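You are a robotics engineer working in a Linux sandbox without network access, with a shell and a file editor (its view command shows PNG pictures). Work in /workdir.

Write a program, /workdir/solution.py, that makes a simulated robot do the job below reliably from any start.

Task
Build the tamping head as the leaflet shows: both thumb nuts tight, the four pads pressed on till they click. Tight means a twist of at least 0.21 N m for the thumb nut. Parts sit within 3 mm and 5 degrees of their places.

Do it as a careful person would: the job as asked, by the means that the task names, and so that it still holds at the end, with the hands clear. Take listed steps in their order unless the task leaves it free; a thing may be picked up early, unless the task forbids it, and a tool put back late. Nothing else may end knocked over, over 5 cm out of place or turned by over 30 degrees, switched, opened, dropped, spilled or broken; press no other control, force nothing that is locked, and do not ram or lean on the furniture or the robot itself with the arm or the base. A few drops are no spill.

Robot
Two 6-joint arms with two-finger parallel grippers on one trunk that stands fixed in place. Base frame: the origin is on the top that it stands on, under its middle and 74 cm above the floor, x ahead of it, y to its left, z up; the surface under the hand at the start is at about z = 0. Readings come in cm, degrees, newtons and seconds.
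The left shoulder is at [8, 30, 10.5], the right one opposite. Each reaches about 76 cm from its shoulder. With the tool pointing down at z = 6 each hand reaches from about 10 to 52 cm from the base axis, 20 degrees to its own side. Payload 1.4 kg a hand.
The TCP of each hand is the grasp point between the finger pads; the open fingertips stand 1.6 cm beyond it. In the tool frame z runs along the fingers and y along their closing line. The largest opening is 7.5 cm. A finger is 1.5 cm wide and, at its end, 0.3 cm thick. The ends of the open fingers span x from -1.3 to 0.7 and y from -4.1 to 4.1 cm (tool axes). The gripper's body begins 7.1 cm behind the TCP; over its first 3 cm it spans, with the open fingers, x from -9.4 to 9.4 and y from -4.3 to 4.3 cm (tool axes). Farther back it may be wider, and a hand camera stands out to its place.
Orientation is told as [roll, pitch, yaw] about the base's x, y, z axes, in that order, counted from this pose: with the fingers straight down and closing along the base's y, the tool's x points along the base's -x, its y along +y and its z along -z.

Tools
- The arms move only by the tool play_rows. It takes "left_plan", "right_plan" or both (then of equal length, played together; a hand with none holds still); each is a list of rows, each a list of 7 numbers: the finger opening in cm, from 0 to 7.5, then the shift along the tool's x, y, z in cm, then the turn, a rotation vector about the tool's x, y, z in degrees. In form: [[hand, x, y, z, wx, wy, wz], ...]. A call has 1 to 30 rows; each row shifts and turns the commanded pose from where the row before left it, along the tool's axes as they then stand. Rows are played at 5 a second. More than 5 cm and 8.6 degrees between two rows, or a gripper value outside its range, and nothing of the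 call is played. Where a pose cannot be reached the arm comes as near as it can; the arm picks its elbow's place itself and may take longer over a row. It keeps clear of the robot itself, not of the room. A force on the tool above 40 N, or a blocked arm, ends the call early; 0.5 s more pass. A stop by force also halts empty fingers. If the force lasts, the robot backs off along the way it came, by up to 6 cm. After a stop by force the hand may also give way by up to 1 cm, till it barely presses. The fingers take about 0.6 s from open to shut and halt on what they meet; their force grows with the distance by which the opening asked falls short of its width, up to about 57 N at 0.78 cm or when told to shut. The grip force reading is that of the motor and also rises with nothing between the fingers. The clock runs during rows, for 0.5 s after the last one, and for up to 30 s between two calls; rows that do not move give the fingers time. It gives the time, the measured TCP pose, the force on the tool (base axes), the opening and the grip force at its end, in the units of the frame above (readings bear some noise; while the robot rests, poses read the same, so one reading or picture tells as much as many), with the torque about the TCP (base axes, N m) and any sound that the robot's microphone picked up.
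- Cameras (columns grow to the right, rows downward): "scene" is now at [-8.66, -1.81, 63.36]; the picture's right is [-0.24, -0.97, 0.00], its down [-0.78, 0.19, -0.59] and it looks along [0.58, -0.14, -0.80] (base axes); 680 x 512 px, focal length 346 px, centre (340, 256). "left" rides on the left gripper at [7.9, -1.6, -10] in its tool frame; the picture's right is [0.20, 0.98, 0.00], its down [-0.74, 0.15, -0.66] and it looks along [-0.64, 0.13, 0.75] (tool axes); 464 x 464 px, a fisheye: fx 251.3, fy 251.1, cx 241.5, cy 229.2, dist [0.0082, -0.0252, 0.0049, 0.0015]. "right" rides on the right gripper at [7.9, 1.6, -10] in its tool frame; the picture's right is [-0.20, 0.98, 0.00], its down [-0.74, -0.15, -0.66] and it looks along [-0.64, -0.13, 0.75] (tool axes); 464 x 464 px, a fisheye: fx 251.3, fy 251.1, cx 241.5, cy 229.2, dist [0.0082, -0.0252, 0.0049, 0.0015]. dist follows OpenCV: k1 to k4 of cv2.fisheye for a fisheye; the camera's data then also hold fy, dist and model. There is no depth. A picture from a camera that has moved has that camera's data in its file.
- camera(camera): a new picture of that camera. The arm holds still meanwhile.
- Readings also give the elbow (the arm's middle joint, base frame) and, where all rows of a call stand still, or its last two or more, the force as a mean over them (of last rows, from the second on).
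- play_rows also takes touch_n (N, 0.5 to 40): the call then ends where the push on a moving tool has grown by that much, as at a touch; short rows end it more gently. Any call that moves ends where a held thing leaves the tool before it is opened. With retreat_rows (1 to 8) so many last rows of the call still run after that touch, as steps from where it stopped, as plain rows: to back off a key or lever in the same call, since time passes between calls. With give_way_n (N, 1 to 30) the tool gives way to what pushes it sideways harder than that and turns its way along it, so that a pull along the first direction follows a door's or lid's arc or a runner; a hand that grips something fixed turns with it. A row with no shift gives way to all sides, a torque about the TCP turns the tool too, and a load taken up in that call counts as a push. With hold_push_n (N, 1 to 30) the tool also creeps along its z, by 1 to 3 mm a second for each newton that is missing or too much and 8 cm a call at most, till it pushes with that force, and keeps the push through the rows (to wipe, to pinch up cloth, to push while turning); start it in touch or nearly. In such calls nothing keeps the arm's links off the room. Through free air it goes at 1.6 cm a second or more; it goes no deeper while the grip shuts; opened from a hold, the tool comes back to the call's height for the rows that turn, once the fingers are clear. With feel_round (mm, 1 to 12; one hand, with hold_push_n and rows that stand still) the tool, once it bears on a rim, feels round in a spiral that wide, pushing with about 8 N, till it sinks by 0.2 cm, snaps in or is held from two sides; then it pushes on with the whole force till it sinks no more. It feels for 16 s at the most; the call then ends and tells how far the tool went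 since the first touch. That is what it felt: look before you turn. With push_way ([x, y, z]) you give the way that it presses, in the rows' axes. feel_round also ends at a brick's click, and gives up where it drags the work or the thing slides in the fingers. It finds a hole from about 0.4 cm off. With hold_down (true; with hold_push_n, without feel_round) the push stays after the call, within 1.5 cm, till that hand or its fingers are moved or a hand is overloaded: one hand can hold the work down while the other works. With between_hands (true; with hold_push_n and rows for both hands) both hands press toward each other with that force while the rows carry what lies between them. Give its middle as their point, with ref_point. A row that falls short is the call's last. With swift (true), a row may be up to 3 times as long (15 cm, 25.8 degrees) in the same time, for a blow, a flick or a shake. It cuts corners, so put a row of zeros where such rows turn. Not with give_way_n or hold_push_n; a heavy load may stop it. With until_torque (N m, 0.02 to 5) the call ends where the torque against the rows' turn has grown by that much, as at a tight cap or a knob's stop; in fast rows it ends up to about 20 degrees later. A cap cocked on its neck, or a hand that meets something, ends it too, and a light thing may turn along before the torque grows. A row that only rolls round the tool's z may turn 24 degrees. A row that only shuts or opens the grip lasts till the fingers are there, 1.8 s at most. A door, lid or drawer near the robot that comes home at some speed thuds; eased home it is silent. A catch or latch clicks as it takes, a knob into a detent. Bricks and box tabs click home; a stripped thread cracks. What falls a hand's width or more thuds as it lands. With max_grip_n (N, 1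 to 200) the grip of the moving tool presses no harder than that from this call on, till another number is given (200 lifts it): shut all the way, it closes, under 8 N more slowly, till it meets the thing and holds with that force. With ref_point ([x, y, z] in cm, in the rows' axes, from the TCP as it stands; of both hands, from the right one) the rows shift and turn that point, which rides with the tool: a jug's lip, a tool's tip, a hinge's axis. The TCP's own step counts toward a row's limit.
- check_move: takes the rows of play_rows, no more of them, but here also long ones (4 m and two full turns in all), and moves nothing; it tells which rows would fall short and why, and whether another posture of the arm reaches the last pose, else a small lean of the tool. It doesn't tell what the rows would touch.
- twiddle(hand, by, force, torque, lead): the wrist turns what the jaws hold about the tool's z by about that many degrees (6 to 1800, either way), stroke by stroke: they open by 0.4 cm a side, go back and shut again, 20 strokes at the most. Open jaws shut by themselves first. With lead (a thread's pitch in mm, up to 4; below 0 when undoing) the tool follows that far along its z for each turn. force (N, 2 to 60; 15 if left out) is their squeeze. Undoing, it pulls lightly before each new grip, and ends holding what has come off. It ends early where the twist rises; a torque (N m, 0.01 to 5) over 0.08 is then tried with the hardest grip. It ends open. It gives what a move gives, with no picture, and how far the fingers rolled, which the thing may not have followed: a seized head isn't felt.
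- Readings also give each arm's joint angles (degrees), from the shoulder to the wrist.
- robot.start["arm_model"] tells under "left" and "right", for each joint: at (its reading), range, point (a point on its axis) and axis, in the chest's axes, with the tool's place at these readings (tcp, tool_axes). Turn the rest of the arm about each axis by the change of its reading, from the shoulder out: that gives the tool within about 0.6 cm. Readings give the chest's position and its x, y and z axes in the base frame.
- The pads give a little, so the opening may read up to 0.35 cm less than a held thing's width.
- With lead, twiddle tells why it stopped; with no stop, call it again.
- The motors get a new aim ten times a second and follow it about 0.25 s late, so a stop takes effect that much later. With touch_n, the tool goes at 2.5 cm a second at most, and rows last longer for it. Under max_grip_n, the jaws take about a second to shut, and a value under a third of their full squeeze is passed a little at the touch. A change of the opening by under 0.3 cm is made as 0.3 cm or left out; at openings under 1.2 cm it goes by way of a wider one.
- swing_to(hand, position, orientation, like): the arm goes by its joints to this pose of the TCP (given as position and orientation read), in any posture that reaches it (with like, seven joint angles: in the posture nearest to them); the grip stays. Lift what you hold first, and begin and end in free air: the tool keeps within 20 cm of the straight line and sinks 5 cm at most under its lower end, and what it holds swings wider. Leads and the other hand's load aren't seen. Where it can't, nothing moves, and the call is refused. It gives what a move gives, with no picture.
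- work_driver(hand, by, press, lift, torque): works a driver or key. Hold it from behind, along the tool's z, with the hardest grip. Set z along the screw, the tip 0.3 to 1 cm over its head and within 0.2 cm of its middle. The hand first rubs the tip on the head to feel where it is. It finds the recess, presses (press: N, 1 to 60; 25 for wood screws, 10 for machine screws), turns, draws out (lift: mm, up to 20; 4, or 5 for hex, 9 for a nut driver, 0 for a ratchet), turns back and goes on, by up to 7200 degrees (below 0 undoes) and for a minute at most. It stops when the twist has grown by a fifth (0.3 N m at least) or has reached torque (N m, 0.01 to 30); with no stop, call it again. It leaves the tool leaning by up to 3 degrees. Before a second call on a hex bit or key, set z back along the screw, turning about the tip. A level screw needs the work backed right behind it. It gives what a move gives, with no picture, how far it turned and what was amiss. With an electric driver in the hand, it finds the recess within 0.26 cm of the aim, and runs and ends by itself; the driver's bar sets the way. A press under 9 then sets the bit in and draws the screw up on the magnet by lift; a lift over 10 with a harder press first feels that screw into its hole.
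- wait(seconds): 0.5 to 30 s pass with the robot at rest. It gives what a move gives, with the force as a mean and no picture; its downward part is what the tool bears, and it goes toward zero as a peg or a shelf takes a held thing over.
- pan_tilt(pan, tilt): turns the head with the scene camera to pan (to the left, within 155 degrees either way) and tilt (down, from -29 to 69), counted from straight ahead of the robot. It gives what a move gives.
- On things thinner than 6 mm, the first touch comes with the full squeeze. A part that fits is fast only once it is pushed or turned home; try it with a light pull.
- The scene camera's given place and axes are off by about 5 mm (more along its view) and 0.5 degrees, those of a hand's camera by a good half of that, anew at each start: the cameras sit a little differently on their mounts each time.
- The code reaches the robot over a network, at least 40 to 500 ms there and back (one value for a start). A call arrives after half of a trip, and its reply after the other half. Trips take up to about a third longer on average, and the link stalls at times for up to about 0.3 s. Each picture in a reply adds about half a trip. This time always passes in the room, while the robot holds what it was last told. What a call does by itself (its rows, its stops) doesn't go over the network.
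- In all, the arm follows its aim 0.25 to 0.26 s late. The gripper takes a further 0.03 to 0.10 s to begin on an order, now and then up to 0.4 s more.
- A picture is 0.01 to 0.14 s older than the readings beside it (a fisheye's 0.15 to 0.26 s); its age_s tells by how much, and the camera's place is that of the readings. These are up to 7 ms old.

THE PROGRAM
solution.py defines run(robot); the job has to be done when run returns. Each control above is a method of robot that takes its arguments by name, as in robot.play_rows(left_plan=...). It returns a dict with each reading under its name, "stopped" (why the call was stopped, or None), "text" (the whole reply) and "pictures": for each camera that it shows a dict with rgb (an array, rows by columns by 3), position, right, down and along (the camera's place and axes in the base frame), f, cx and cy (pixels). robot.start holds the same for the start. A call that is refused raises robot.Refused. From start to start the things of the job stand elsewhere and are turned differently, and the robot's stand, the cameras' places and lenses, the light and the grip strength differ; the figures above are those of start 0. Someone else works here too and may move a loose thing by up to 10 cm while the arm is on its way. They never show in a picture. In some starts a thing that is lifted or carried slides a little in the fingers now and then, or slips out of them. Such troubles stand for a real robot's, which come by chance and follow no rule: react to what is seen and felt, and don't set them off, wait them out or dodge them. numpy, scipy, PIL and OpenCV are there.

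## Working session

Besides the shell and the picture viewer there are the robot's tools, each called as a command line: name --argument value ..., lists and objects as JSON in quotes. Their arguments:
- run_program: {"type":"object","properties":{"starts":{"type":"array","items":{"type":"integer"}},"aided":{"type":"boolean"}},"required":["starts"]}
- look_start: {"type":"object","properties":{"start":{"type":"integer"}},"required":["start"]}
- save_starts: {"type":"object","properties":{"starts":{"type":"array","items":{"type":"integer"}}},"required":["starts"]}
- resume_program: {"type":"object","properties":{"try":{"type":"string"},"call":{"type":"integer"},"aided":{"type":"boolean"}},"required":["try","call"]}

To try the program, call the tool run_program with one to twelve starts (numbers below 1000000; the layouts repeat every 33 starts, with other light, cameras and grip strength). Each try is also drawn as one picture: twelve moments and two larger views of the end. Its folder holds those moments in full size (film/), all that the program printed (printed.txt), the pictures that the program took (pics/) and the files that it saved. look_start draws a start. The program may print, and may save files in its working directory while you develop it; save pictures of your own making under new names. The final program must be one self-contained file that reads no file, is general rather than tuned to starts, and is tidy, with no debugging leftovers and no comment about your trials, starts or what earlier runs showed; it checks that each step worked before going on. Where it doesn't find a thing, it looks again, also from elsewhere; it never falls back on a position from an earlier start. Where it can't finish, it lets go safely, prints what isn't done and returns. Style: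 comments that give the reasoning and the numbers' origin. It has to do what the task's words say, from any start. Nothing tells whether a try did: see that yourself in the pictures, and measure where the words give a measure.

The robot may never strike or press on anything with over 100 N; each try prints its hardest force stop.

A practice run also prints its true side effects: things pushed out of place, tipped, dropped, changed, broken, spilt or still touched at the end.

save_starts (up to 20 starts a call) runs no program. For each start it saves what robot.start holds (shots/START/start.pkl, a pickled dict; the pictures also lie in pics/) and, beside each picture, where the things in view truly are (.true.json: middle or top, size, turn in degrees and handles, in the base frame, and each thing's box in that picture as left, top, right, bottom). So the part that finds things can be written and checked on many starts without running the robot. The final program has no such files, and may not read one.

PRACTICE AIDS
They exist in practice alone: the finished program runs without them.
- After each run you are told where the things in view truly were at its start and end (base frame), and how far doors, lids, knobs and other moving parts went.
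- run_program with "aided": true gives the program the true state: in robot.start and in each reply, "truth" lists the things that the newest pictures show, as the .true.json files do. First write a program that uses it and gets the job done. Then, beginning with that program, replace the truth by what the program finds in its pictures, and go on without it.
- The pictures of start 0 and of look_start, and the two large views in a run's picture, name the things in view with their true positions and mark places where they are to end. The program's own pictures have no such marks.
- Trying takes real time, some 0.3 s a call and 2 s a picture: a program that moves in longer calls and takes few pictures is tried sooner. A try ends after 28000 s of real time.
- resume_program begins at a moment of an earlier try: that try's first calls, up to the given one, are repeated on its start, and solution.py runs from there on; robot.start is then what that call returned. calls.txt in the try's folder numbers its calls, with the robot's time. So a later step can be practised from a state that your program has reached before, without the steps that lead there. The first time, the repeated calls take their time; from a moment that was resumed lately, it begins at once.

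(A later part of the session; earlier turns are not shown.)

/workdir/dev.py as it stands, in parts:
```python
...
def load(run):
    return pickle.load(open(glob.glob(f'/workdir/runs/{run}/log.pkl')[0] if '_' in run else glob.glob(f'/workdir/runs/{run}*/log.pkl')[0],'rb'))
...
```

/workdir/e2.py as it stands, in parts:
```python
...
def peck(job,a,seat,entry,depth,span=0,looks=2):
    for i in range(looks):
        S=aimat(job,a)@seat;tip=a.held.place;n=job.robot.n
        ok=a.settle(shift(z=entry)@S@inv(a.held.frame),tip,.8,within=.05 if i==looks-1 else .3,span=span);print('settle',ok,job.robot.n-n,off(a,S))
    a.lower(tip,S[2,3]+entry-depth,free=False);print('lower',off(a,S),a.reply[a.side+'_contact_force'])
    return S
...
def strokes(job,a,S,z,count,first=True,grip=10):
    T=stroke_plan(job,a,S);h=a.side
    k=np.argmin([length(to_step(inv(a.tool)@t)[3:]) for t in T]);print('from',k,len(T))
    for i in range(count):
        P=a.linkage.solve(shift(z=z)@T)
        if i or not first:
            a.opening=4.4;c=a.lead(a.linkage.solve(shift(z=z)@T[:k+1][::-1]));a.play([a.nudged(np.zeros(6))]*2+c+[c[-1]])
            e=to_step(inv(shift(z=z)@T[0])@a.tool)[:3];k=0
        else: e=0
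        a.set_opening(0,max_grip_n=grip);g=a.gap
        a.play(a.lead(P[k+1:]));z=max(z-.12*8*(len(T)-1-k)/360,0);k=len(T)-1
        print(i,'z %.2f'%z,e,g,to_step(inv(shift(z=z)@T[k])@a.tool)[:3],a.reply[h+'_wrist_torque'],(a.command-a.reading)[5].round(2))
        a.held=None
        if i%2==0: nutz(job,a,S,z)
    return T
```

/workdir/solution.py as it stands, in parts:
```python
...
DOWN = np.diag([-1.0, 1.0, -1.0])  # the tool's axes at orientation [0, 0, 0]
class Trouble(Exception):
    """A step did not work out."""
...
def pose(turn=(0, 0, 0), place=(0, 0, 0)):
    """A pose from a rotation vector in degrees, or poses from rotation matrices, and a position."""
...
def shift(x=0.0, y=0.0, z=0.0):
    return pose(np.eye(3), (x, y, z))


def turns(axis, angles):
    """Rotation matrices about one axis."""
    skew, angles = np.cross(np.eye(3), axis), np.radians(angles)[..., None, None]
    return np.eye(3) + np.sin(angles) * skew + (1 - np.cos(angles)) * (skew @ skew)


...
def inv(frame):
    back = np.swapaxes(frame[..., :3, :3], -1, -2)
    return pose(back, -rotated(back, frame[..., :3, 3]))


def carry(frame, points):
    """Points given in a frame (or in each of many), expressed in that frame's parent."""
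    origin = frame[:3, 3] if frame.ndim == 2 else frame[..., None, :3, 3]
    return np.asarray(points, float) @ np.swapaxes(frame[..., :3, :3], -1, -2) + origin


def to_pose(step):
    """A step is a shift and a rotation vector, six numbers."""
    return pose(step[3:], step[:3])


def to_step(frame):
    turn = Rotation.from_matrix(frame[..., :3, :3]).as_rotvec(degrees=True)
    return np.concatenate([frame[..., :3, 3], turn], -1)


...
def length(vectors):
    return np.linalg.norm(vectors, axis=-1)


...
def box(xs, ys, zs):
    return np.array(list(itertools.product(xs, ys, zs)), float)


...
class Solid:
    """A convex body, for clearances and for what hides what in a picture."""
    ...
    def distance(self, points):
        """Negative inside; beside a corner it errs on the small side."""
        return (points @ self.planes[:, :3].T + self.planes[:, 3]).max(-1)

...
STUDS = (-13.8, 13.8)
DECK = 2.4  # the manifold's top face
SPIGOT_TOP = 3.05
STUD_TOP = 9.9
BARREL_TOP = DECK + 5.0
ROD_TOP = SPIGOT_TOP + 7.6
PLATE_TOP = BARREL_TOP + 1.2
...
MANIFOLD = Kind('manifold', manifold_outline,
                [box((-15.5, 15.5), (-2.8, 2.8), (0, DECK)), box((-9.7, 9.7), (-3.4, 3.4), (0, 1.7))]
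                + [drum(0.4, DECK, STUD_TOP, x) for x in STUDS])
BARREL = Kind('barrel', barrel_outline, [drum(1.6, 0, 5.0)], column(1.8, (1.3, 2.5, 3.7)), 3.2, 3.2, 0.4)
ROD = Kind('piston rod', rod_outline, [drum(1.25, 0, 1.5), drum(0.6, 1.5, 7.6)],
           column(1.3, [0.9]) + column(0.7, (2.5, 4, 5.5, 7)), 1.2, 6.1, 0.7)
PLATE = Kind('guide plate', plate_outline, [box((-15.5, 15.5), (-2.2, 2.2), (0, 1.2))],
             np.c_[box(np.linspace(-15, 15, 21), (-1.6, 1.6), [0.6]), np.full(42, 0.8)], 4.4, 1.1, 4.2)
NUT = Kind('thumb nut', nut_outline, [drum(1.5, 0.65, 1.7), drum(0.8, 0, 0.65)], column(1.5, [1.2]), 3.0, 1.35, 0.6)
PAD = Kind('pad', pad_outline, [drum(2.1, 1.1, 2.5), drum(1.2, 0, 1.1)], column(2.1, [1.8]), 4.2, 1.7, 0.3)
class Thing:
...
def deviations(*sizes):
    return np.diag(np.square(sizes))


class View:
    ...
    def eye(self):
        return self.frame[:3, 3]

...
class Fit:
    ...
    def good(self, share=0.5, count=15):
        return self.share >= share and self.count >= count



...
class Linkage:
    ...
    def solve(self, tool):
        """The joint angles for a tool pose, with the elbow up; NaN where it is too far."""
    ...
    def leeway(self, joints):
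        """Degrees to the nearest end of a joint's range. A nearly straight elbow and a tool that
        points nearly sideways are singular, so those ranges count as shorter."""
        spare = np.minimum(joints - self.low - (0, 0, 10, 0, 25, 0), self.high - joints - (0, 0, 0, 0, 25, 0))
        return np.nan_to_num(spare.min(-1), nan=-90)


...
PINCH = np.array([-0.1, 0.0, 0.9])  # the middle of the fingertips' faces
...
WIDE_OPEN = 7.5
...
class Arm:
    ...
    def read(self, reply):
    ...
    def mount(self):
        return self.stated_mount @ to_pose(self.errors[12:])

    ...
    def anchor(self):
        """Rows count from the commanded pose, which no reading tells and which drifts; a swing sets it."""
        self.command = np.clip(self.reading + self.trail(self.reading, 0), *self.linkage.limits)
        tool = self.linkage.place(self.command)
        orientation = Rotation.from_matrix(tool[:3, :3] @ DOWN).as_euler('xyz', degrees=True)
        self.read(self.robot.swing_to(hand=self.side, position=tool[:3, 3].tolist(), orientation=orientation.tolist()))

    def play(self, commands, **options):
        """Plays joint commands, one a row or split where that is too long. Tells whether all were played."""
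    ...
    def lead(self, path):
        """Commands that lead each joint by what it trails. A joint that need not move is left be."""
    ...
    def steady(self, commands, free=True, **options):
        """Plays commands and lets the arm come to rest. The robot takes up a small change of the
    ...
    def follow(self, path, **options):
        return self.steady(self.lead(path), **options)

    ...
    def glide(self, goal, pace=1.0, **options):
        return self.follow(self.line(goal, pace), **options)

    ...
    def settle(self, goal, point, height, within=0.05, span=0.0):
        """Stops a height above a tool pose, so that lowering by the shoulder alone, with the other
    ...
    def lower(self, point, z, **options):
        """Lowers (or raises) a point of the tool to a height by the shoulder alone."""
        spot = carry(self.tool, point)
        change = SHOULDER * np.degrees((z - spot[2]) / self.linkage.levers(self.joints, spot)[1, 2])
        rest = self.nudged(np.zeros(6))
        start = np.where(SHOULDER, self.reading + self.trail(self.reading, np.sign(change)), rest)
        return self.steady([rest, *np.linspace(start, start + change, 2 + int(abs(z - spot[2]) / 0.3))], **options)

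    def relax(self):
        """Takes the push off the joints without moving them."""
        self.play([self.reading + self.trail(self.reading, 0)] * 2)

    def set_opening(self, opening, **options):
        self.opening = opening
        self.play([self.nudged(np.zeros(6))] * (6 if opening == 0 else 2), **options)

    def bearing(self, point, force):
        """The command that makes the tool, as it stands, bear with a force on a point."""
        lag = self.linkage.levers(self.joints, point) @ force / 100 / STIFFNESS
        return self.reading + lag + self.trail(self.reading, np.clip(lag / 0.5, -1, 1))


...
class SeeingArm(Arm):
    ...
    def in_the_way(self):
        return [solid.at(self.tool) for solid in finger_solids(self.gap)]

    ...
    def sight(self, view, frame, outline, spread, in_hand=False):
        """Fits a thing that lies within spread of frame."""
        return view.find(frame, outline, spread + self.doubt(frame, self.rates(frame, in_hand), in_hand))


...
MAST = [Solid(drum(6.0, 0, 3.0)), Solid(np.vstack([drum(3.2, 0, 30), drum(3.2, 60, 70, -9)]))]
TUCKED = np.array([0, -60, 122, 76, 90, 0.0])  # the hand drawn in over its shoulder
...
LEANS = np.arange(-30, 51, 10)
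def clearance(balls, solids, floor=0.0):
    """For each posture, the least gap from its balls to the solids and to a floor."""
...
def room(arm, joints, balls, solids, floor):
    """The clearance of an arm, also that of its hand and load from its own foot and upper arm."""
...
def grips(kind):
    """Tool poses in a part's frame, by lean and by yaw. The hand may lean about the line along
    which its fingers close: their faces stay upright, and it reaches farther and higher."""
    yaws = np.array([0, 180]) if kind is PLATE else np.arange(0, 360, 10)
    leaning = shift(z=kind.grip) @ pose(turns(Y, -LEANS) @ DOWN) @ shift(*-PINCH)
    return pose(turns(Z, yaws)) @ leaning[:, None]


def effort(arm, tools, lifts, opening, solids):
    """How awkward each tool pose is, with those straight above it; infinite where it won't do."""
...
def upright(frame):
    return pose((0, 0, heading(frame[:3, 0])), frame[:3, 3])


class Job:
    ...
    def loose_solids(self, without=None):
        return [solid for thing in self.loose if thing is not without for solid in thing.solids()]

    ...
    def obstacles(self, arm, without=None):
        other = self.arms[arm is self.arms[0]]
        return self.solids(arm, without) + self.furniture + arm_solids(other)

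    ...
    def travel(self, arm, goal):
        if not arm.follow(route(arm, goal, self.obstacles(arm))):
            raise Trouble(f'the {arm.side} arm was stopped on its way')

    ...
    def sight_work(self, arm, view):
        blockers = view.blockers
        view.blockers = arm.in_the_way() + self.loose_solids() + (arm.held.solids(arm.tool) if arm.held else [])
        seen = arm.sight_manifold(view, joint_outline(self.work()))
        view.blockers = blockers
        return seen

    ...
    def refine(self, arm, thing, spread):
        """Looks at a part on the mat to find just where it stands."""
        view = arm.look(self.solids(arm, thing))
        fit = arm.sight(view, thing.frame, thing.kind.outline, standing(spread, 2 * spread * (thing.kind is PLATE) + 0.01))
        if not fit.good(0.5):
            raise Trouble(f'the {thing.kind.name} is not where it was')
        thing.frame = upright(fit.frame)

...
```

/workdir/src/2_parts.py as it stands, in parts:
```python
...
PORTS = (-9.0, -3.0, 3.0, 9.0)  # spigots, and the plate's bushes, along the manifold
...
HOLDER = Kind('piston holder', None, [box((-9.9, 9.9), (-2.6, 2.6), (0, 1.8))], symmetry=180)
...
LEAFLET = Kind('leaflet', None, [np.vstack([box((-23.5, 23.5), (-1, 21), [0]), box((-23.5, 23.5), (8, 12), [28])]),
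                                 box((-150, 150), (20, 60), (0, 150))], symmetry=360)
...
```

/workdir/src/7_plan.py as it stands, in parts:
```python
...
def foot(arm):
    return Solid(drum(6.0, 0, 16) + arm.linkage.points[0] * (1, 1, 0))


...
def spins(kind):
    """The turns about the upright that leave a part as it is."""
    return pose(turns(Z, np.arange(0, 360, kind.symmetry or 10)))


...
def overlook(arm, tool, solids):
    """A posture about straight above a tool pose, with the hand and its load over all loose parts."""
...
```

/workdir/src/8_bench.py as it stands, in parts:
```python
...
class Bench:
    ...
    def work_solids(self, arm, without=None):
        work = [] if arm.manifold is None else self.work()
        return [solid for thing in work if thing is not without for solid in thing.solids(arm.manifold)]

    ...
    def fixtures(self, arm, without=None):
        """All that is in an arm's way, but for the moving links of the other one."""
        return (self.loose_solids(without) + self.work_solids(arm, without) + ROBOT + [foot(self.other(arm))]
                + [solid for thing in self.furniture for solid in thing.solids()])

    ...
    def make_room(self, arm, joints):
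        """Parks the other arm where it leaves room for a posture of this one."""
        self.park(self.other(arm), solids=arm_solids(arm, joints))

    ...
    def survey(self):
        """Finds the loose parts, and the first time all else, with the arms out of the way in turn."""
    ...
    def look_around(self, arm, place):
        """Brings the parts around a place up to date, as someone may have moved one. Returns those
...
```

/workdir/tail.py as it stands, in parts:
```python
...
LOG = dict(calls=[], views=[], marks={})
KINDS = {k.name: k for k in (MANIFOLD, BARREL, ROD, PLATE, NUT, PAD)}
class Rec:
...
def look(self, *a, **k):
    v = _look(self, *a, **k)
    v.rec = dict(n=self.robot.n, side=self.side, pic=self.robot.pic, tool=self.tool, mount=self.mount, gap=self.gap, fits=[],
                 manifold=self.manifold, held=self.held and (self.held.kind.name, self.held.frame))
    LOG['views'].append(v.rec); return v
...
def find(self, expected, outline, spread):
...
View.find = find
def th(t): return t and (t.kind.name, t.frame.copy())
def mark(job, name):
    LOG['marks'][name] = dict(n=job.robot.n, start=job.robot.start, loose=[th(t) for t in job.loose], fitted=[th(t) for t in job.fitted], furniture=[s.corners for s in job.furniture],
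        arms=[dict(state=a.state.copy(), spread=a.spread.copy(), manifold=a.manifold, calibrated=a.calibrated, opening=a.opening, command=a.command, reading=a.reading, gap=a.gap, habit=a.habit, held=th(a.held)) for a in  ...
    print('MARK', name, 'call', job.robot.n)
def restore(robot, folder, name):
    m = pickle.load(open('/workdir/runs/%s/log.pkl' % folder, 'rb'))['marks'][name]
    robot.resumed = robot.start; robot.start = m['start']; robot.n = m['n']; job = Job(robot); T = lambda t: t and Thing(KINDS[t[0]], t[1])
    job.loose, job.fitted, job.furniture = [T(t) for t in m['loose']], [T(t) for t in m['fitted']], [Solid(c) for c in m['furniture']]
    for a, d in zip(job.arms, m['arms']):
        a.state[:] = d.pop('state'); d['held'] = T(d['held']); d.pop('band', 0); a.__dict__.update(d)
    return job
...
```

```bash
cd /workdir && cat > src/8b_handling.py <<'E'


# ---------------------------------------------------------------------------- handling a part

SOCKET = 1.0  # how deep a pad sits on its rod
# How high over its seat a part first meets what it goes onto.
ENTRY = {BARREL: SPIGOT_TOP - DECK, ROD: BARREL_TOP - SPIGOT_TOP, PLATE: ROD_TOP - BARREL_TOP,
         NUT: STUD_TOP - PLATE_TOP, PAD: SOCKET}
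HOVER = 1.6  # cm over the entry at which a part arrives; a long move ends within 1 cm
LIFT = 3.5  # cm over a grasp at which the open fingertips are clear of the part
GRIP = 50  # N
RELAY = 5.0  # the effort that setting a part down and taking it anew counts for
LEAN_COST = np.where((LEANS < -30) | (LEANS > 40), np.inf, ((LEANS - 10) / 20) ** 2)  # the camera sees a seat best at 10


def wide(kind):
    return min(kind.width + 2.6, WIDE_OPEN)


def narrow(kind):
    return kind.width + 1.5


def likeliest(misses):
    """Where to try next, given the offsets that did not go in. The pictures are good to some 0.15 cm,
    and the tightest fit, that of the plate, takes 0.13 cm."""
    steps = np.arange(-0.6, 0.61, 0.03)
    offsets = box(steps, steps, [0])
    chance = np.exp(-0.5 * (length(offsets) / 0.16) ** 2)
    for miss in misses:
        chance *= 1 - 0.9 * np.exp(-(length(offsets - miss) / 0.15) ** 4)
    return offsets[cv2.GaussianBlur(chance.reshape(len(steps), -1), (0, 0), 2.5).argmax()]


class Handling(Bench):
    """Takes parts, carries them and puts them down."""

    def __init__(self, robot):
        super().__init__(robot)
        self.setbacks = []  # arm, lean and place of each try that failed
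        self.attempt = None  # the same for the try that is under way

    # ---- choosing

    def wariness(self, arm, place):
        """By lean, what failed tries at a place add to the effort."""
        return sum((1.0 + 4 * (np.arange(len(LEANS)) == lean) for who, lean, where in self.setbacks
                    if who is arm and length(where - place) < 2.5), np.zeros(len(LEANS)))

    def picking(self, arm, part):
        """By lean and yaw, the effort of taking a part off the mat or putting it there."""
        costs = effort(arm, part.frame @ grips(part.kind), (0, LIFT), wide(part.kind), self.fixtures(arm, part), 3)
        return costs + self.wariness(arm, part.place)[:, None]

    def placing(self, arm, kind, seat):
        """By lean, the effort of putting a part on a seat. It may lie a few degrees off in the hand."""
        frame = arm.manifold @ seat
        costs = effort(arm, frame @ grips(kind), (0, ENTRY[kind] + HOVER), narrow(kind), self.fixtures(arm), 5)
        return costs.min(1) + LEAN_COST + self.wariness(arm, frame[:3, 3])

    def spots(self, kind, count):
        """Free places for a part. What lies between the robot and the manifold is surely bench."""
        arm = self.arms[0]
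        corners = np.vstack([solid.corners for solid in ROBOT[-2:] + MAST[:1] + self.work_solids(arm)])
        bench = Solid(np.vstack([corners * (1, 1, 0) + z * Z for z in (-9, 9)]))
        frames = pose(turns(Z, np.arange(0, max(kind.symmetry, 1), 15)), box(range(8, 50, 2), range(-34, 35, 2), [0])[:, None])
        frames = frames.reshape(-1, 4, 4)
        balls = carry(frames, kind.balls[:, :3]), kind.balls[:, 3]
        gaps = clearance(balls, self.fixtures(arm) + [foot(arm)], -9)
        frames = frames[(gaps > min(3.5, 0.8 * gaps.max())) & (bench.distance(balls[0]).max(1) < 3)]
        return [Thing(kind, frame) for frame in np.random.default_rng(0).permutation(frames)[:count]]

    def plan(self, kind, seats):
        """The easiest move: an arm, a loose part, a lean, and the seat's number or else a spot on the
        mat from which the part can go on with the other arm or another lean."""
        arms = [arm for arm in self.arms if arm.calibrated]
        parts = [thing for thing in self.loose if thing.kind is kind]
        picks = [np.array([self.picking(arm, part).min(1) for part in parts]) for arm in arms]
        places = [np.array([self.placing(arm, kind, seat) for seat in seats]) for arm in arms]
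        moves = []

        def offer(arm, costs, target):
            part, lean = np.unravel_index(np.argmin(costs), costs.shape)
            moves.append((costs[part, lean] + 0.3 * (arm.reading[1] < TUCKED[1] + 6), arm, parts[part], lean, target))

        for arm, pick, place in zip(arms, picks, places):
            for number, costs in enumerate(place):
                offer(arm, pick + costs, number)
        if min(move[0] for move in moves) > RELAY + 1:
            for spot in self.spots(kind, 40):
                there = [self.picking(arm, spot).min(1) for arm in arms]
                onward = min((costs + place.min(0)).min() for costs, place in zip(there, places))
                for arm, pick, costs in zip(arms, picks, there):
                    offer(arm, pick + costs + onward + RELAY, spot)
        cost, *move = min(moves, key=lambda move: move[0])
        if cost == np.inf:
            raise Trouble(f'no arm can get a {kind.name} to its place')
        print('plan', kind.name, '%.1f' % cost, move[0].side, move[1].place[:2], LEANS[move[2]], move[3] if isinstance(move[3], int) else move[3].place)  #DBG
        return move

    def easiest(self, arm, costs, tools):
        """Of tool poses with their efforts, the number of the best one that is not far to turn to."""
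        if costs.min() == np.inf:
            raise Trouble(f'the {arm.side} hand cannot get there')
        return np.argmin(costs + np.nan_to_num(abs(arm.linkage.solve(tools)[:, 5] - arm.joints[5])) / 400)

    # ---- taking

    def pick(self, arm, part, lean):
        kind, planned = part.kind, part.place
        self.attempt = arm, lean, planned

        def best_grip():
            choice = grips(kind)[lean]
            return choice[self.easiest(arm, self.picking(arm, part)[lean], part.frame @ choice)]

        tool = part.frame @ best_grip()
        self.make_room(arm, arm.linkage.solve(tool))
        arm.opening = WIDE_OPEN
        self.travel(arm, overlook(arm, tool, self.obstacles(arm)))
        if part in self.look_around(arm, planned):
            self.loose.remove(part)
            raise Trouble(f'a {kind.name} is not where it was')
        if length(part.place - planned) > 4:
            raise Trouble(f'a {kind.name} has been moved')
        grip = best_grip()
        arm.anchor()
        arm.opening = wide(kind)
        self.travel(arm, arm.linkage.solve(shift(z=LIFT) @ part.frame @ grip))
        span = 10.0 if kind.symmetry else 0.0
        for doubt, within in (part.doubt, 0.3), (0.15, 0.1):
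            if not self.refine(arm, arm.look(), part, doubt):
                raise Trouble(f'a {kind.name} is not between the fingers')
            arm.settle(part.frame @ grip, PINCH, 1.0, within, span)
        for _ in range(3):
            arm.lower(PINCH, kind.grip)
            if abs(carry(arm.tool, PINCH)[2] - kind.grip) < 0.17:
                break
        arm.set_opening(0, max_grip_n=GRIP)
        if abs(arm.gap - kind.width + 0.12) > 0.35:
            raise Trouble(f'the fingers did not close on a {kind.name}')
        self.loose.remove(part)
        # The fingers square the part up, save along their faces.
        step = to_step(inv(arm.tool) @ part.frame @ grip)
        arm.held = Thing(kind, to_pose(step * (1, 0, 1, 0, 1, 0)) @ inv(grip))
        print('  picked', step, arm.gap, self.robot.n)  #DBG
        self.sight_held(arm, arm.look())
        self.rise(arm, LIFT)

    def check_hold(self, arm):
        if arm.gap < arm.held.kind.width - 0.7:
            raise Trouble(f'a {arm.held.kind.name} has slipped out of the hand')

    def sight_held(self, arm, view):
        """Finds how the part lies in the hand. It can only slide and turn along the fingers' faces."""
        self.check_hold(arm)
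        held = arm.held
        view.blockers = arm.in_the_way() + self.work_solids(arm) + self.loose_solids()
        closing = np.outer(*[held.frame[1, :3]] * 2)
        lever = np.eye(6)
        lever[:3, 3:] = np.radians(np.cross(np.eye(3), carry(inv(held.frame), PINCH)))
        for slide, turn in (0.2, 2.0), (0.6, 8.0):
            spread = np.zeros((6, 6))
            spread[:3, :3] = 0.04 ** 2 * closing + slide ** 2 * (np.eye(3) - closing)
            spread[3:, 3:] = turn ** 2 * closing + 0.4 ** 2 * (np.eye(3) - closing)
            fit = arm.sight(view, arm.tool @ held.frame, held.kind.outline, lever @ spread @ lever.T, in_hand=True)
            print('  held', to_step(inv(arm.tool @ held.frame) @ fit.frame), '%.2f %d' % (fit.share, fit.count))  #DBG
            if fit.good():
                held.frame = inv(arm.tool) @ fit.frame
                return True
        return False

    def rise(self, arm, height):
        """Lifts the hand straight up, or by the shoulder where that is out of reach."""
        try:
            arm.glide(shift(z=height) @ arm.tool)
        except Trouble:
            arm.lower(PINCH, carry(arm.tool, PINCH)[2] + height)

    # ---- putting

    def aim(self, arm):
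        """Looks at the part in the hand and at the manifold. Returns the manifold's pose."""
        view = arm.look()
        self.sight_held(arm, view)
        old = arm.manifold  #DBG
        seen = self.sight_work(arm, view)
        print('  work', None if seen is None else to_step(inv(old) @ seen), '%.2f %d' % (view.rec['fits'][-1]['share'], view.rec['fits'][-1]['count']))  #DBG
        return seen

    def bring(self, arm, seat):
        """Carries the held part over a seat. Returns the seat, turned as suits the arm."""
        kind, lift = arm.held.kind, ENTRY[arm.held.kind] + HOVER
        seats = seat @ spins(kind)
        tools = arm.manifold @ seats @ inv(arm.held.frame)
        best = self.easiest(arm, effort(arm, tools, (0, lift), narrow(kind), self.fixtures(arm), 1.5), tools)
        # The plate would hide the rods, so it first stops beside them, on the side away from the camera.
        for aside in (5, 2.5, 0) if kind is PLATE else (0,):
            joints = arm.linkage.solve(shift(z=lift) @ tools[best] @ shift(y=-aside * np.sign(arm.mount[1, 3])))
            if arm.linkage.leeway(joints - arm.errors[:6]) > 1.5:
                break
        self.make_room(arm, joints)
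        self.travel(arm, joints)
        return seats[best]

    def height(self, arm, goal):
        return (arm.tool @ arm.held.frame)[2, 3] - goal[2, 3]

    def enter(self, arm, seat):
        """Gets the held part started on its seat, and returns its goal as found. Barrels and rods stand
        loose and tip at a push from the side, so it only dips straight down, and lifts to try again."""
        held, entry = arm.held, ENTRY[arm.held.kind]
        span = 7.0 if held.kind.symmetry else 0.0
        seen = self.aim(arm)
        if seen is None:
            raise Trouble('the manifold is not where it was')
        arm.settle(shift(z=entry) @ seen @ seat @ inv(held.frame), held.place, 0.8, 0.3, span)
        misses, drift = [], np.zeros(3)
        for number in range(12):
            if number % 4 == 0:
                again = self.aim(arm)
                goal = (seen if again is None else again) @ seat
            offset = likeliest(misses)
            ok = arm.settle(shift(*offset - drift + entry * Z) @ goal @ inv(held.frame), held.place, 0.8, 0.07, span)
            for _ in range(2):
                if self.height(arm, goal) > entry - 0.55:
                    arm.lower(held.place, goal[2, 3] + entry - 0.9, free=False)
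            self.check_hold(arm)
            landed = (carry(arm.tool, held.place) - goal[:3, 3]) * (1, 1, 0)
            print('  dip', ok, offset[:2], landed[:2], 'z %.2f' % (self.height(arm, goal) - entry), to_step(inv(goal) @ arm.tool @ held.frame)[3:], self.robot.n)  #DBG
            if self.height(arm, goal) < entry - 0.45:
                return shift(*landed) @ goal
            misses.append(landed)
            drift += 0.4 * (landed - offset)
            arm.lower(held.place, goal[2, 3] + entry + 0.9)
        raise Trouble(f'a {held.kind.name} does not go in')

    def sink(self, arm, goal):
        """Lowers the held part onto its goal in short steps, so that a jam meets little force."""
        stalls = 0
        while (before := self.height(arm, goal)) > 0.15:
            arm.glide(shift(z=max(before - 1.2, -0.35)) @ goal @ inv(arm.held.frame), 0.4, free=False)
            stalls = stalls + 1 if self.height(arm, goal) > before - 0.2 else 0
            print('  sink', to_step(inv(goal) @ arm.tool @ arm.held.frame))  #DBG
            if stalls == 2:
                if self.height(arm, goal) > 0.4:
                    raise Trouble(f'a {arm.held.kind.name} sticks above its place')
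                return

    def let_go(self, arm):
        kind, arm.held = arm.held.kind, arm.held
        arm.relax()
        gap = room(arm, arm.joints, arm.balls(arm.joints, wide(kind)), self.fixtures(arm), -9)
        arm.set_opening(wide(kind) if gap > 0.5 else narrow(kind))
        arm.held = None
        self.rise(arm, LIFT)

    def set_down(self, arm, spot):
        """Stands the held part on a free spot of the mat."""
        kind = spot.kind
        frames = spot.frame @ spins(kind)
        tools = frames @ inv(arm.held.frame)
        best = self.easiest(arm, effort(arm, tools, (0, LIFT), wide(kind), self.fixtures(arm), 1.5), tools)
        self.make_room(arm, arm.linkage.solve(tools[best]))
        self.travel(arm, overlook(arm, tools[best], self.obstacles(arm)))
        self.look_around(arm, spot.place)
        if clearance((carry(spot.frame, kind.balls[:, :3]), kind.balls[:, 3]), self.loose_solids(), -9) < 1.5:
            raise Trouble('a spot on the mat is no longer free')
        self.travel(arm, arm.linkage.solve(shift(z=LIFT) @ tools[best]))
        self.sight_held(arm, arm.look())
        arm.glide(shift(z=1.2) @ frames[best] @ inv(arm.held.frame), 0.5)
        self.sink(arm, frames[best])
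        arm.lower(arm.held.place, -0.5, free=False)
        part = Thing(kind, upright(arm.tool @ arm.held.frame), 0.5)
        part.frame[2, 3] = 0
        self.let_go(arm)
        self.loose.append(part)
E
cat > src/9_job.py <<'E'


# ---------------------------------------------------------------------------- the job

THREAD = 0.125  # cm for each turn (M8)
NUT_START = 0.75  # how high over the plate a nut comes to rest on its stud, unturned
NUT_PINCH = 1.2
NUT_OPENING = 4.5
STROKE_STEP = 8  # degrees


class Job(Handling):

    def fit(self, kind, seats):
        """Fits a part of this kind on each of the seats."""
        seats = list(seats)
        while seats:
            if not any(thing.kind is kind for thing in self.loose):
                self.survey()
            arm, part, lean, target = self.plan(kind, seats)
            self.pick(arm, part, lean)
            if isinstance(target, Thing):
                self.attempt = arm, lean, target.place
                self.set_down(arm, target)
                continue
            self.attempt = arm, lean, carry(arm.manifold, seats[target][:3, 3])
            self.join(arm, seats[target])
            del seats[target]
            mark(self, '%s%d' % (kind.name[-3:], len(seats)))  #DBG

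    def join(self, arm, seat):
        kind = arm.held.kind
        goal = self.enter(arm, self.bring(arm, seat))
        if kind is PAD:
            self.press(arm, goal)
        elif kind is NUT:
            seat = shift(z=NUT_START) @ seat
        else:
            self.sink(arm, goal)
        self.let_go(arm)
        part = Thing(kind, seat)
        self.fitted.append(part)
        self.inspect(arm, part)

    def inspect(self, arm, part):
        """The step from where a fitted part should be to where it is seen, or None."""
        view = arm.look()
        seen = self.sight_work(arm, view)
        frame = (arm.manifold if seen is None else seen) @ part.frame
        view.blockers = arm.in_the_way() + self.work_solids(arm, part)
        fit = view.find(frame, part.kind.outline, deviations(0.2, 0.2, 0.3, 2, 2, 1))
        print('  inspect', seen is not None, to_step(inv(frame) @ fit.frame), '%.2f %d' % (fit.share, fit.count))  #DBG
        return to_step(inv(frame) @ fit.frame) if fit.good(0.4) else None

    def press(self, arm, goal):
        for force in (6, 12, 18, 24, 28, 32):
            command = arm.bearing(carry(arm.tool, arm.held.place), -force * Z)
            arm.steady(list(np.linspace(arm.command, command, 4)[1:]), free=False)
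            print('  press', force, to_step(inv(goal) @ arm.tool @ arm.held.frame), arm.reply[arm.side + '_contact_force'])  #DBG
            if 'click' in arm.reply['text']:
                return
        raise Trouble('a pad does not click')

    # ---- the nuts

    def stroke(self, nut):
        """An arm and its tool poses, in the nut's frame, for the longest clockwise stroke. The wrist's
        last axis passes beside the fingers, so the whole arm has to circle the stud."""
        leans = np.arange(-10, 41, 10)
        pinches = shift(z=NUT_PINCH) @ pose(turns(Y, -leans) @ DOWN) @ shift(z=-PINCH[2])
        tools = pose(turns(Z, -np.arange(0, 720, STROKE_STEP))) @ pinches[:, None]
        best = (0,)
        for arm in (arm for arm in self.arms if arm.calibrated):
            frame = arm.manifold @ shift(nut.place[0], 0, PLATE_TOP)
            costs = effort(arm, frame @ tools, (0, NUT_START + 1.6), NUT_OPENING, self.fixtures(arm, nut))
            costs += self.wariness(arm, carry(arm.manifold, nut.place))[np.searchsorted(LEANS, leans), None]
            joints = arm.linkage.solve(frame @ tools)
            for lean, cost, row, postures in zip(leans, costs, tools, joints):
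                smooth = np.isfinite(cost[:-1] + cost[1:]) & (np.nan_to_num(abs(np.diff(postures, axis=0))).max(1) < 20)
                for first in range(360 // STROKE_STEP):
                    count = np.argmin(np.r_[smooth[first:first + 27], False])
                    if count > 2:
                        merit = count / (1 + abs(lean) / 80 + cost[first:first + count + 1].mean() / 20)
                        best = max(best, (merit, arm, lean, row[first:first + count + 1]), key=lambda entry: entry[0])
        if not best[0]:
            raise Trouble('no arm can turn a thumb nut')
        print('stroke', best[1].side, best[2], STROKE_STEP * (len(best[3]) - 1), '%.1f' % best[0])  #DBG
        return best[1], best[3]

    def turn(self, nut, angle, grip, pace=1):
        """Turns a nut clockwise (or back, below 0) with a grip that slips when it is tight enough."""
        arm, tools = self.stroke(nut)
        tools = tools[::int(np.sign(angle))][:int(np.ceil(abs(angle) / STROKE_STEP)) + 1]
        hover = arm.linkage.solve(shift(z=1.6) @ arm.manifold @ nut.frame @ tools[0])
        self.make_room(arm, hover)
        arm.opening = NUT_OPENING
        if length(arm.tool[:3, 3] - carry(arm.manifold, nut.place)) > 3:
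            self.travel(arm, hover)
            arm.anchor()
            self.inspect(arm, nut)
            arm.settle(arm.manifold @ nut.frame @ tools[0], PINCH, 0.8, 0.15)
        else:
            here = np.argmin(length(to_step(inv(arm.tool) @ arm.manifold @ nut.frame @ tools)[:, 3:]))
            arm.follow(arm.linkage.solve(arm.manifold @ nut.frame @ tools[:here + 1][::-1]))
        done = 0
        while done < abs(angle):
            frame = arm.manifold @ nut.frame
            count = min(len(tools) - 1, int(np.ceil((abs(angle) - done) / STROKE_STEP)))
            path = arm.linkage.solve(frame @ tools[:count + 1])
            if not done:
                arm.glide(frame @ tools[0], 0.4)
            e = to_step(inv(frame @ tools[0]) @ arm.tool)[:3]  #DBG
            arm.set_opening(0, max_grip_n=grip)
            fine = np.array([np.interp(np.arange(1, count * pace + 1) / pace, np.arange(count + 1), joint) for joint in path.T]).T
            commands = arm.lead(fine)
            arm.play(commands + commands[-1:] * 2)
            print('  stroke', e, arm.gap, to_step(inv(frame @ tools[count]) @ arm.tool), arm.reply[arm.side + '_wrist_torque'], arm.reply[arm.side + '_contact_force'], (arm.command - arm.reading)[5].round(2), self.robot.n)  #DBG
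            done += count * STROKE_STEP
            nut.frame[2, 3] = max(nut.place[2] - np.sign(angle) * THREAD * count * STROKE_STEP / 360, PLATE_TOP)
            arm.relax()
            arm.set_opening(NUT_OPENING)
            if done < abs(angle):
                arm.follow(arm.linkage.solve(arm.manifold @ nut.frame @ tools[:count + 1][::-1]))
        self.rise(arm, 2.0)
        self.inspect(arm, nut)
        self.inspect(arm, next(thing for thing in self.fitted if thing.kind is PLATE))  #DBG
E
cat > build.sh <<'E'
#!/bin/bash
# build.sh -> final solution.py ; build.sh exp.py -> with the dev harness and an experiment
cd /workdir
if [ -n "$1" ]; then cat src/[0-9]*.py tail.py "$@" > solution.py; else cat src/[0-9]*.py | grep -v '#DBG$' > solution.py; fi
python -m py_compile solution.py
E
python - <<'E'
s=open('tail.py').read()
s=s.replace("KINDS = {k.name: k for k in (MANIFOLD, BARREL, ROD, PLATE, NUT, PAD)}","KINDS = {k.name: k for k in CUES}")
s=s.replace("def th(t): return t and (t.kind.name, t.frame.copy())","def th(t): return t and (t.kind.name, t.frame.copy(), t.doubt)")
s=s.replace("furniture=[s.corners for s in job.furniture]","furniture=[th(t) for t in job.furniture]")
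s=s.replace("T = lambda t: t and Thing(KINDS[t[0]], t[1])","T = lambda t: t and Thing(KINDS[t[0]], *t[1:])")
s=s.replace("[Solid(c) for c in m['furniture']]","[T(t) for t in m['furniture'] if isinstance(t, tuple)]")
open('tail.py','w').write(s)
E
cat > e1.py <<'E'
def main(robot):
    job=restore(robot,'023_start0','plate')
    job.furniture=[Thing(LEAFLET,pose((0,0,-88),(53,-16,0))),Thing(HOLDER,pose((0,0,90),(39,17,0)))]
    job.fit(NUT,[shift(x,0,PLATE_TOP) for x in STUDS])
    A,B=[t for t in job.fitted if t.kind is NUT]
    job.turn(A,4*360,10);mark(job,'A4')
    job.turn(B,7.5*360,10);mark(job,'Bsnug')
    job.turn(B,-200,15)
    job.turn(A,3.5*360,10);mark(job,'Asnug')
    job.turn(B,400,10);mark(job,'snug')
E
./build.sh e1.py; python - <<'E'
import pickle
m=pickle.load(open('/workdir/runs/023_start0/log.pkl','rb'))['marks']
for k,v in m.items(): print(k,v['n'],[t[0] for t in v['fitted']],[(t[0],t[1][:2,3].round().tolist()) for t in v['loose']],[(a['held'],a['calibrated']) for a in v['arms']][0])
E
```

```text
platein 415 ['barrel', 'barrel', 'barrel', 'barrel', 'piston rod', 'piston rod', 'piston rod', 'piston rod'] [('pad', [47.0, -45.0]), ('pad', [34.0, -49.0]), ('pad', [47.0, -20.0]), ('pad', [24.0, -38.0]), ('thumb nut', [39.0, -33.0]), ('thumb nut', [43.0, -13.0])] (('guide plate', array([[-0.86550729,  0.0092145 , -0.50081157,  0.70762047],
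       [ 0.00383746,  0.99992342,  0.01176579,  0.01901802],
       [ 0.50088163,  0.00826153, -0.86547636,  1.92449826],
       [ 0.        ,  0.        ,  0.        ,  1.        ]])), True)
plate 422 ['barrel', 'barrel', 'barrel', 'barrel', 'piston rod', 'piston rod', 'piston rod', 'piston rod', 'guide plate'] [('pad', [47.0, -45.0]), ('pad', [34.0, -49.0]), ('pad', [47.0, -20.0]), ('pad', [24.0, -38.0]), ('thumb nut', [39.0, -33.0]), ('thumb nut', [43.0, -13.0])] (None, True)
nuton 441 ['barrel', 'barrel', 'barrel', 'barrel', 'piston rod', 'piston rod', 'piston rod', 'piston rod', 'guide plate'] [('pad', [47.0, -45.0]), ('pad', [34.0, -49.0]), ('pad', [47.0, -20.0]), ('pad', [24.0, -38.0]), ('thumb nut', [43.0, -13.0])] (None, True)
```

```bash
cd /workdir && sed -i 's/        kind, arm.held = arm.held.kind, arm.held$/        kind = arm.held.kind/' src/8b_handling.py && ./build.sh e1.py && cat >> dev.py <<'E'
class Fake: pass
def offline(folder,name):
    """the job as it was at a mark, without a robot"""
    m=load(folder)['marks'][name];r=Fake();r.start=m['start'];job=Job(r);K={k.name:k for k in CUES};T=lambda t:t and Thing(K[t[0]],*t[1:])
    job.loose,job.fitted,job.furniture=[T(t) for t in m['loose']],[T(t) for t in m['fitted']],[T(t) for t in m['furniture'] if isinstance(t,tuple)]
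    for a,d in zip(job.arms,m['arms']): a.state[:]=d.pop('state');d['held']=T(d['held']);a.__dict__.update(d)
    return job
E
cat > t.py <<'E'
from dev import *
job=offline('023_start0','plate');job.furniture=[Thing(LEAFLET,pose((0,0,-88),(53,-16,0))),Thing(HOLDER,pose((0,0,90),(39,17,0)))]
t=time.time();a,p,l,s=job.plan(NUT,[shift(x,0,PLATE_TOP) for x in STUDS]);print(time.time()-t)
job.plan(NUT,[shift(STUDS[1-s],0,PLATE_TOP)])
c=job.picking(a,p)[l];T=p.frame@grips(NUT)[l];k=job.easiest(a,c,T);t=time.time();q=overlook(a,T[k],job.obstacles(a));print(time.time()-t,to_step(a.linkage.place(q)),to_step(T[k]))
for x in STUDS:
    t=time.time();job.stroke(Thing(NUT,shift(x,0,9.3)));print(time.time()-t)
print(len(job.spots(PLATE,1000)),len(job.spots(NUT,1000)),likeliest([]),likeliest([np.zeros(3)]))
job.plan(PAD,[shift(x,0,ROD_TOP-1) for x in PORTS])
E
python t.py
```

```text
plan thumb nut 4.3 right [ 38.9 -32.8] 0 1
0.2171320915222168
plan thumb nut 5.1 right [ 38.9 -32.8] 10 0
0.1970198154449463 [ 40.07 -32.89  12.09  -1.52 174.01  -0.74] [  38.8   -32.8     2.25    1.57 -179.99   -0.  ]
stroke left 10 192 16.8
0.06390666961669922
stroke right 0 216 21.8
0.04708290100097656
120 223 [0. 0. 0.] [0.15 0.06 0.  ]
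plan pad 0.3 right [ 34.1 -49.2] 10 2
```

resume_program --try "023_start0" --call 422

```text
start 0: the program ran to its end; ended at 1687 s after 280 calls; force stops 0; side effects: none; picture: runs/029_start0/film.png
truly, at the start (base frame, cm): air manifold middle [32.7, -12.9, 5.0], turned -88.0 degrees; cylinder barrel middle [27.3, 13.0, 2.5], turned 71.0 degrees; piston rod middle [46.0, -6.0, 3.8], turned -93.0 degrees; cylinder barrel middle [24.7, 20.1, 2.5], turned -67.0 degrees; piston rod middle [59.8, 10.8, 3.8], turned -145.0 degrees; cylinder barrel middle [47.6, -0.9, 2.5], turned -129.0 degrees; piston rod middle [19.9, 14.7, 3.8], turned -167.0 degrees; cylinder barrel middle [54.3, 17.6, 2.5], turned -174.0 degrees; piston rod middle [47.6, 6.5, 3.8], turned -158.0 degrees; guide plate middle [19.9, -17.8, 0.6], turned -110.0 degrees; tamping pad middle [47.4, -44.7, 1.3], turned 23.0 degrees; tamping pad middle [34.1, -49.2, 1.3], turned -152.0 degrees; tamping pad middle [47.4, -20.1, 1.3], turned -72.0 degrees; tamping pad middle [24.1, -38.0, 1.3], turned 120.0 degrees; thumb nut middle [38.9, -32.8, 0.9], turned 21.0 degrees; thumb nut middle [43.2, -12.7, 0.9], turned 131.0 degrees
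truly, at the end (base frame, cm): air manifold middle [32.7, -12.9, 5.0], turned -88.0 degrees; cylinder barrel middle [32.4, -3.9, 4.9], turned 40.0 degrees; piston rod middle [32.7, -9.9, 6.8], turned -59.0 degrees; cylinder barrel middle [32.9, -15.9, 4.9], turned -99.0 degrees; piston rod middle [33.0, -22.0, 6.8], turned -147.0 degrees; cylinder barrel middle [33.0, -21.9, 4.9], turned -18.0 degrees; piston rod middle [32.4, -4.0, 6.8], turned 161.0 degrees; cylinder barrel middle [32.7, -9.9, 4.9], turned 131.0 degrees; piston rod middle [32.9, -16.0, 6.8], turned 162.0 degrees; guide plate middle [32.7, -13.0, 8.0], turned -88.0 degrees; tamping pad middle [47.4, -44.7, 1.3], turned 23.0 degrees; tamping pad middle [34.1, -49.2, 1.3], turned -152.0 degrees; tamping pad middle [47.4, -20.1, 1.3], turned -72.0 degrees; tamping pad middle [24.1, -38.0, 1.3], turned 120.0 degrees; thumb nut middle [33.2, -26.6, 9.4], turned 45.0 degrees; thumb nut middle [32.3, 0.8, 9.4], turned 86.0 degrees
] [-2.1, 2.7, -6.1] -0.25 587
  stroke [-0.34 -0.33 -0.06] 2.92 [ 0.23  0.12 -0.21 -0.47 -0.39 -0.89] [0.0, -0.04, 0.16] [-0.7, 0.8, -4.5] -0.72 592
  stroke [-0.22 -0.33 -0.36] 0.0 [ -0.73   1.89  -0.2  -15.11  -4.24 -66.02] [-0.05, 0.0, -0.08] [0.2, -0.2, -0.5] 0.0 598
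  stroke [ 0.18  0.08 -0.39] 2.89 [-0.    0.06 -0.2  -0.51 -0.18 -1.47] [-0.01, -0.1, 0.23] [-3.6, 4.4, -0.4] -1.76 604
  stroke [ 0.14 -0.21 -0.23] 2.89 [-0.05 -0.12 -0.17 -0.05  0.03 -1.91] [0.08, 0.02, 0.22] [2.2, -3.5, 0.3] -2.2 610
  inspect True [ 0.02 -0.02  0.01 -0.44  0.97  0.  ] 0.96 54
  inspect True [-0.03 -0.03  0.11 -0.89 -0.79 -0.11] 0.98 114
MARK Bsnug call 615
stroke left 10 192 16.8
  inspect True [ 0.03  0.01 -0.01 -1.38 -0.67 -0.  ] 0.93 52
  stroke [-0.08  0.28 -0.08] 2.89 [-0.69 -0.09 -0.05  0.57 -1.55  0.3 ] [0.02, -0.09, -0.1] [-0.6, 0.5, -4.1] 1.13 623
  stroke [0.19 0.07 0.08] 2.85 [ 0.13  0.14  0.07  0.04 -0.09  0.34] [0.06, 0.19, -0.1] [6.1, -4.1, 2.0] 1.01 628
  inspect True [ 0.03  0.   -0.03 -0.93 -0.95 -0.  ] 0.96 54
  inspect True [ 0.08 -0.05  0.09  0.03 -0.85 -0.07] 0.71 84
stroke right 0 216 21.8
  inspect True [-0.06  0.05  0.13 -0.45  0.2   0.  ] 0.95 53
  stroke [0.03 0.02 0.09] 2.85 [ 0.17  0.05  0.2   0.31 -0.13 -0.77] [-0.01, -0.03, 0.06] [4.1, 0.3, -0.5] 0.87 644
  stroke [-0.14 -0.07 -0.02] 2.85 [ 0.15  0.04  0.04 -0.07  0.1  -0.75] [-0.1, -0.09, 0.07] [3.4, 0.2, 1.3] 0.99 650
  stroke [ 0.04  0.07 -0.01] 2.85 [ 0.27 -0.02  0.06 -0.06  0.19 -0.66] [0.02, -0.11, 0.07] [3.6, -0.2, 0.0] 0.64 657
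  stroke [0.09 0.13 0.23] 0.0 [-1.92  0.05  0.26 -0.36 -5.67  0.72] [-0.03, 0.02, 0.01] [1.2, 0.0, -1.0] 0.0 664
  stroke [-0.18  0.03 -0.15] 2.92 [-0.13  0.05 -0.05 -0.74 -0.12 -0.96] [0.02, -0.04, 0.18] [1.9, -0.4, 1.3] 1.59 670
  stroke [-0.09 -0.04 -0.11] 2.89 [-0.48  0.1  -0.1  -0.82 -1.25 -1.38] [0.05, 0.0, 0.22] [4.9, -0.7, 1.8] 2.09 676
  inspect True [-0.1   0.02  0.05 -0.44  0.59  0.01] 0.91 51
  inspect True [ 0.08  0.03  0.03 -0.15  0.56 -0.23] 0.99 78
MARK Asnug call 681
stroke left 10 208 18.1
  inspect True [ 0.08 -0.04  0.05 -0.23  0.32 -0.  ] 0.96 54
  stroke [0.11 0.11 0.07] 2.92 [-0.07  0.07 -0.   -0.58 -0.46 -0.97] [-0.05, 0.02, 0.16] [1.6, -0.7, -0.3] -1.32 691
  stroke [ 0.04 -0.05 -0.17] 2.89 [-0.05  0.07 -0.08 -0.4  -0.18 -0.78] [0.03, -0.07, 0.05] [-3.7, 5.0, -0.1] -1.22 697
  inspect True [ 0.01  0.02  0.04 -0.96 -1.27 -0.  ] 0.96 54
  inspect True [ 0.03 -0.08 -0.02 -0.27 -0.17 -0.29] 0.79 95
MARK snug call 702
calls 702 real 1558
```

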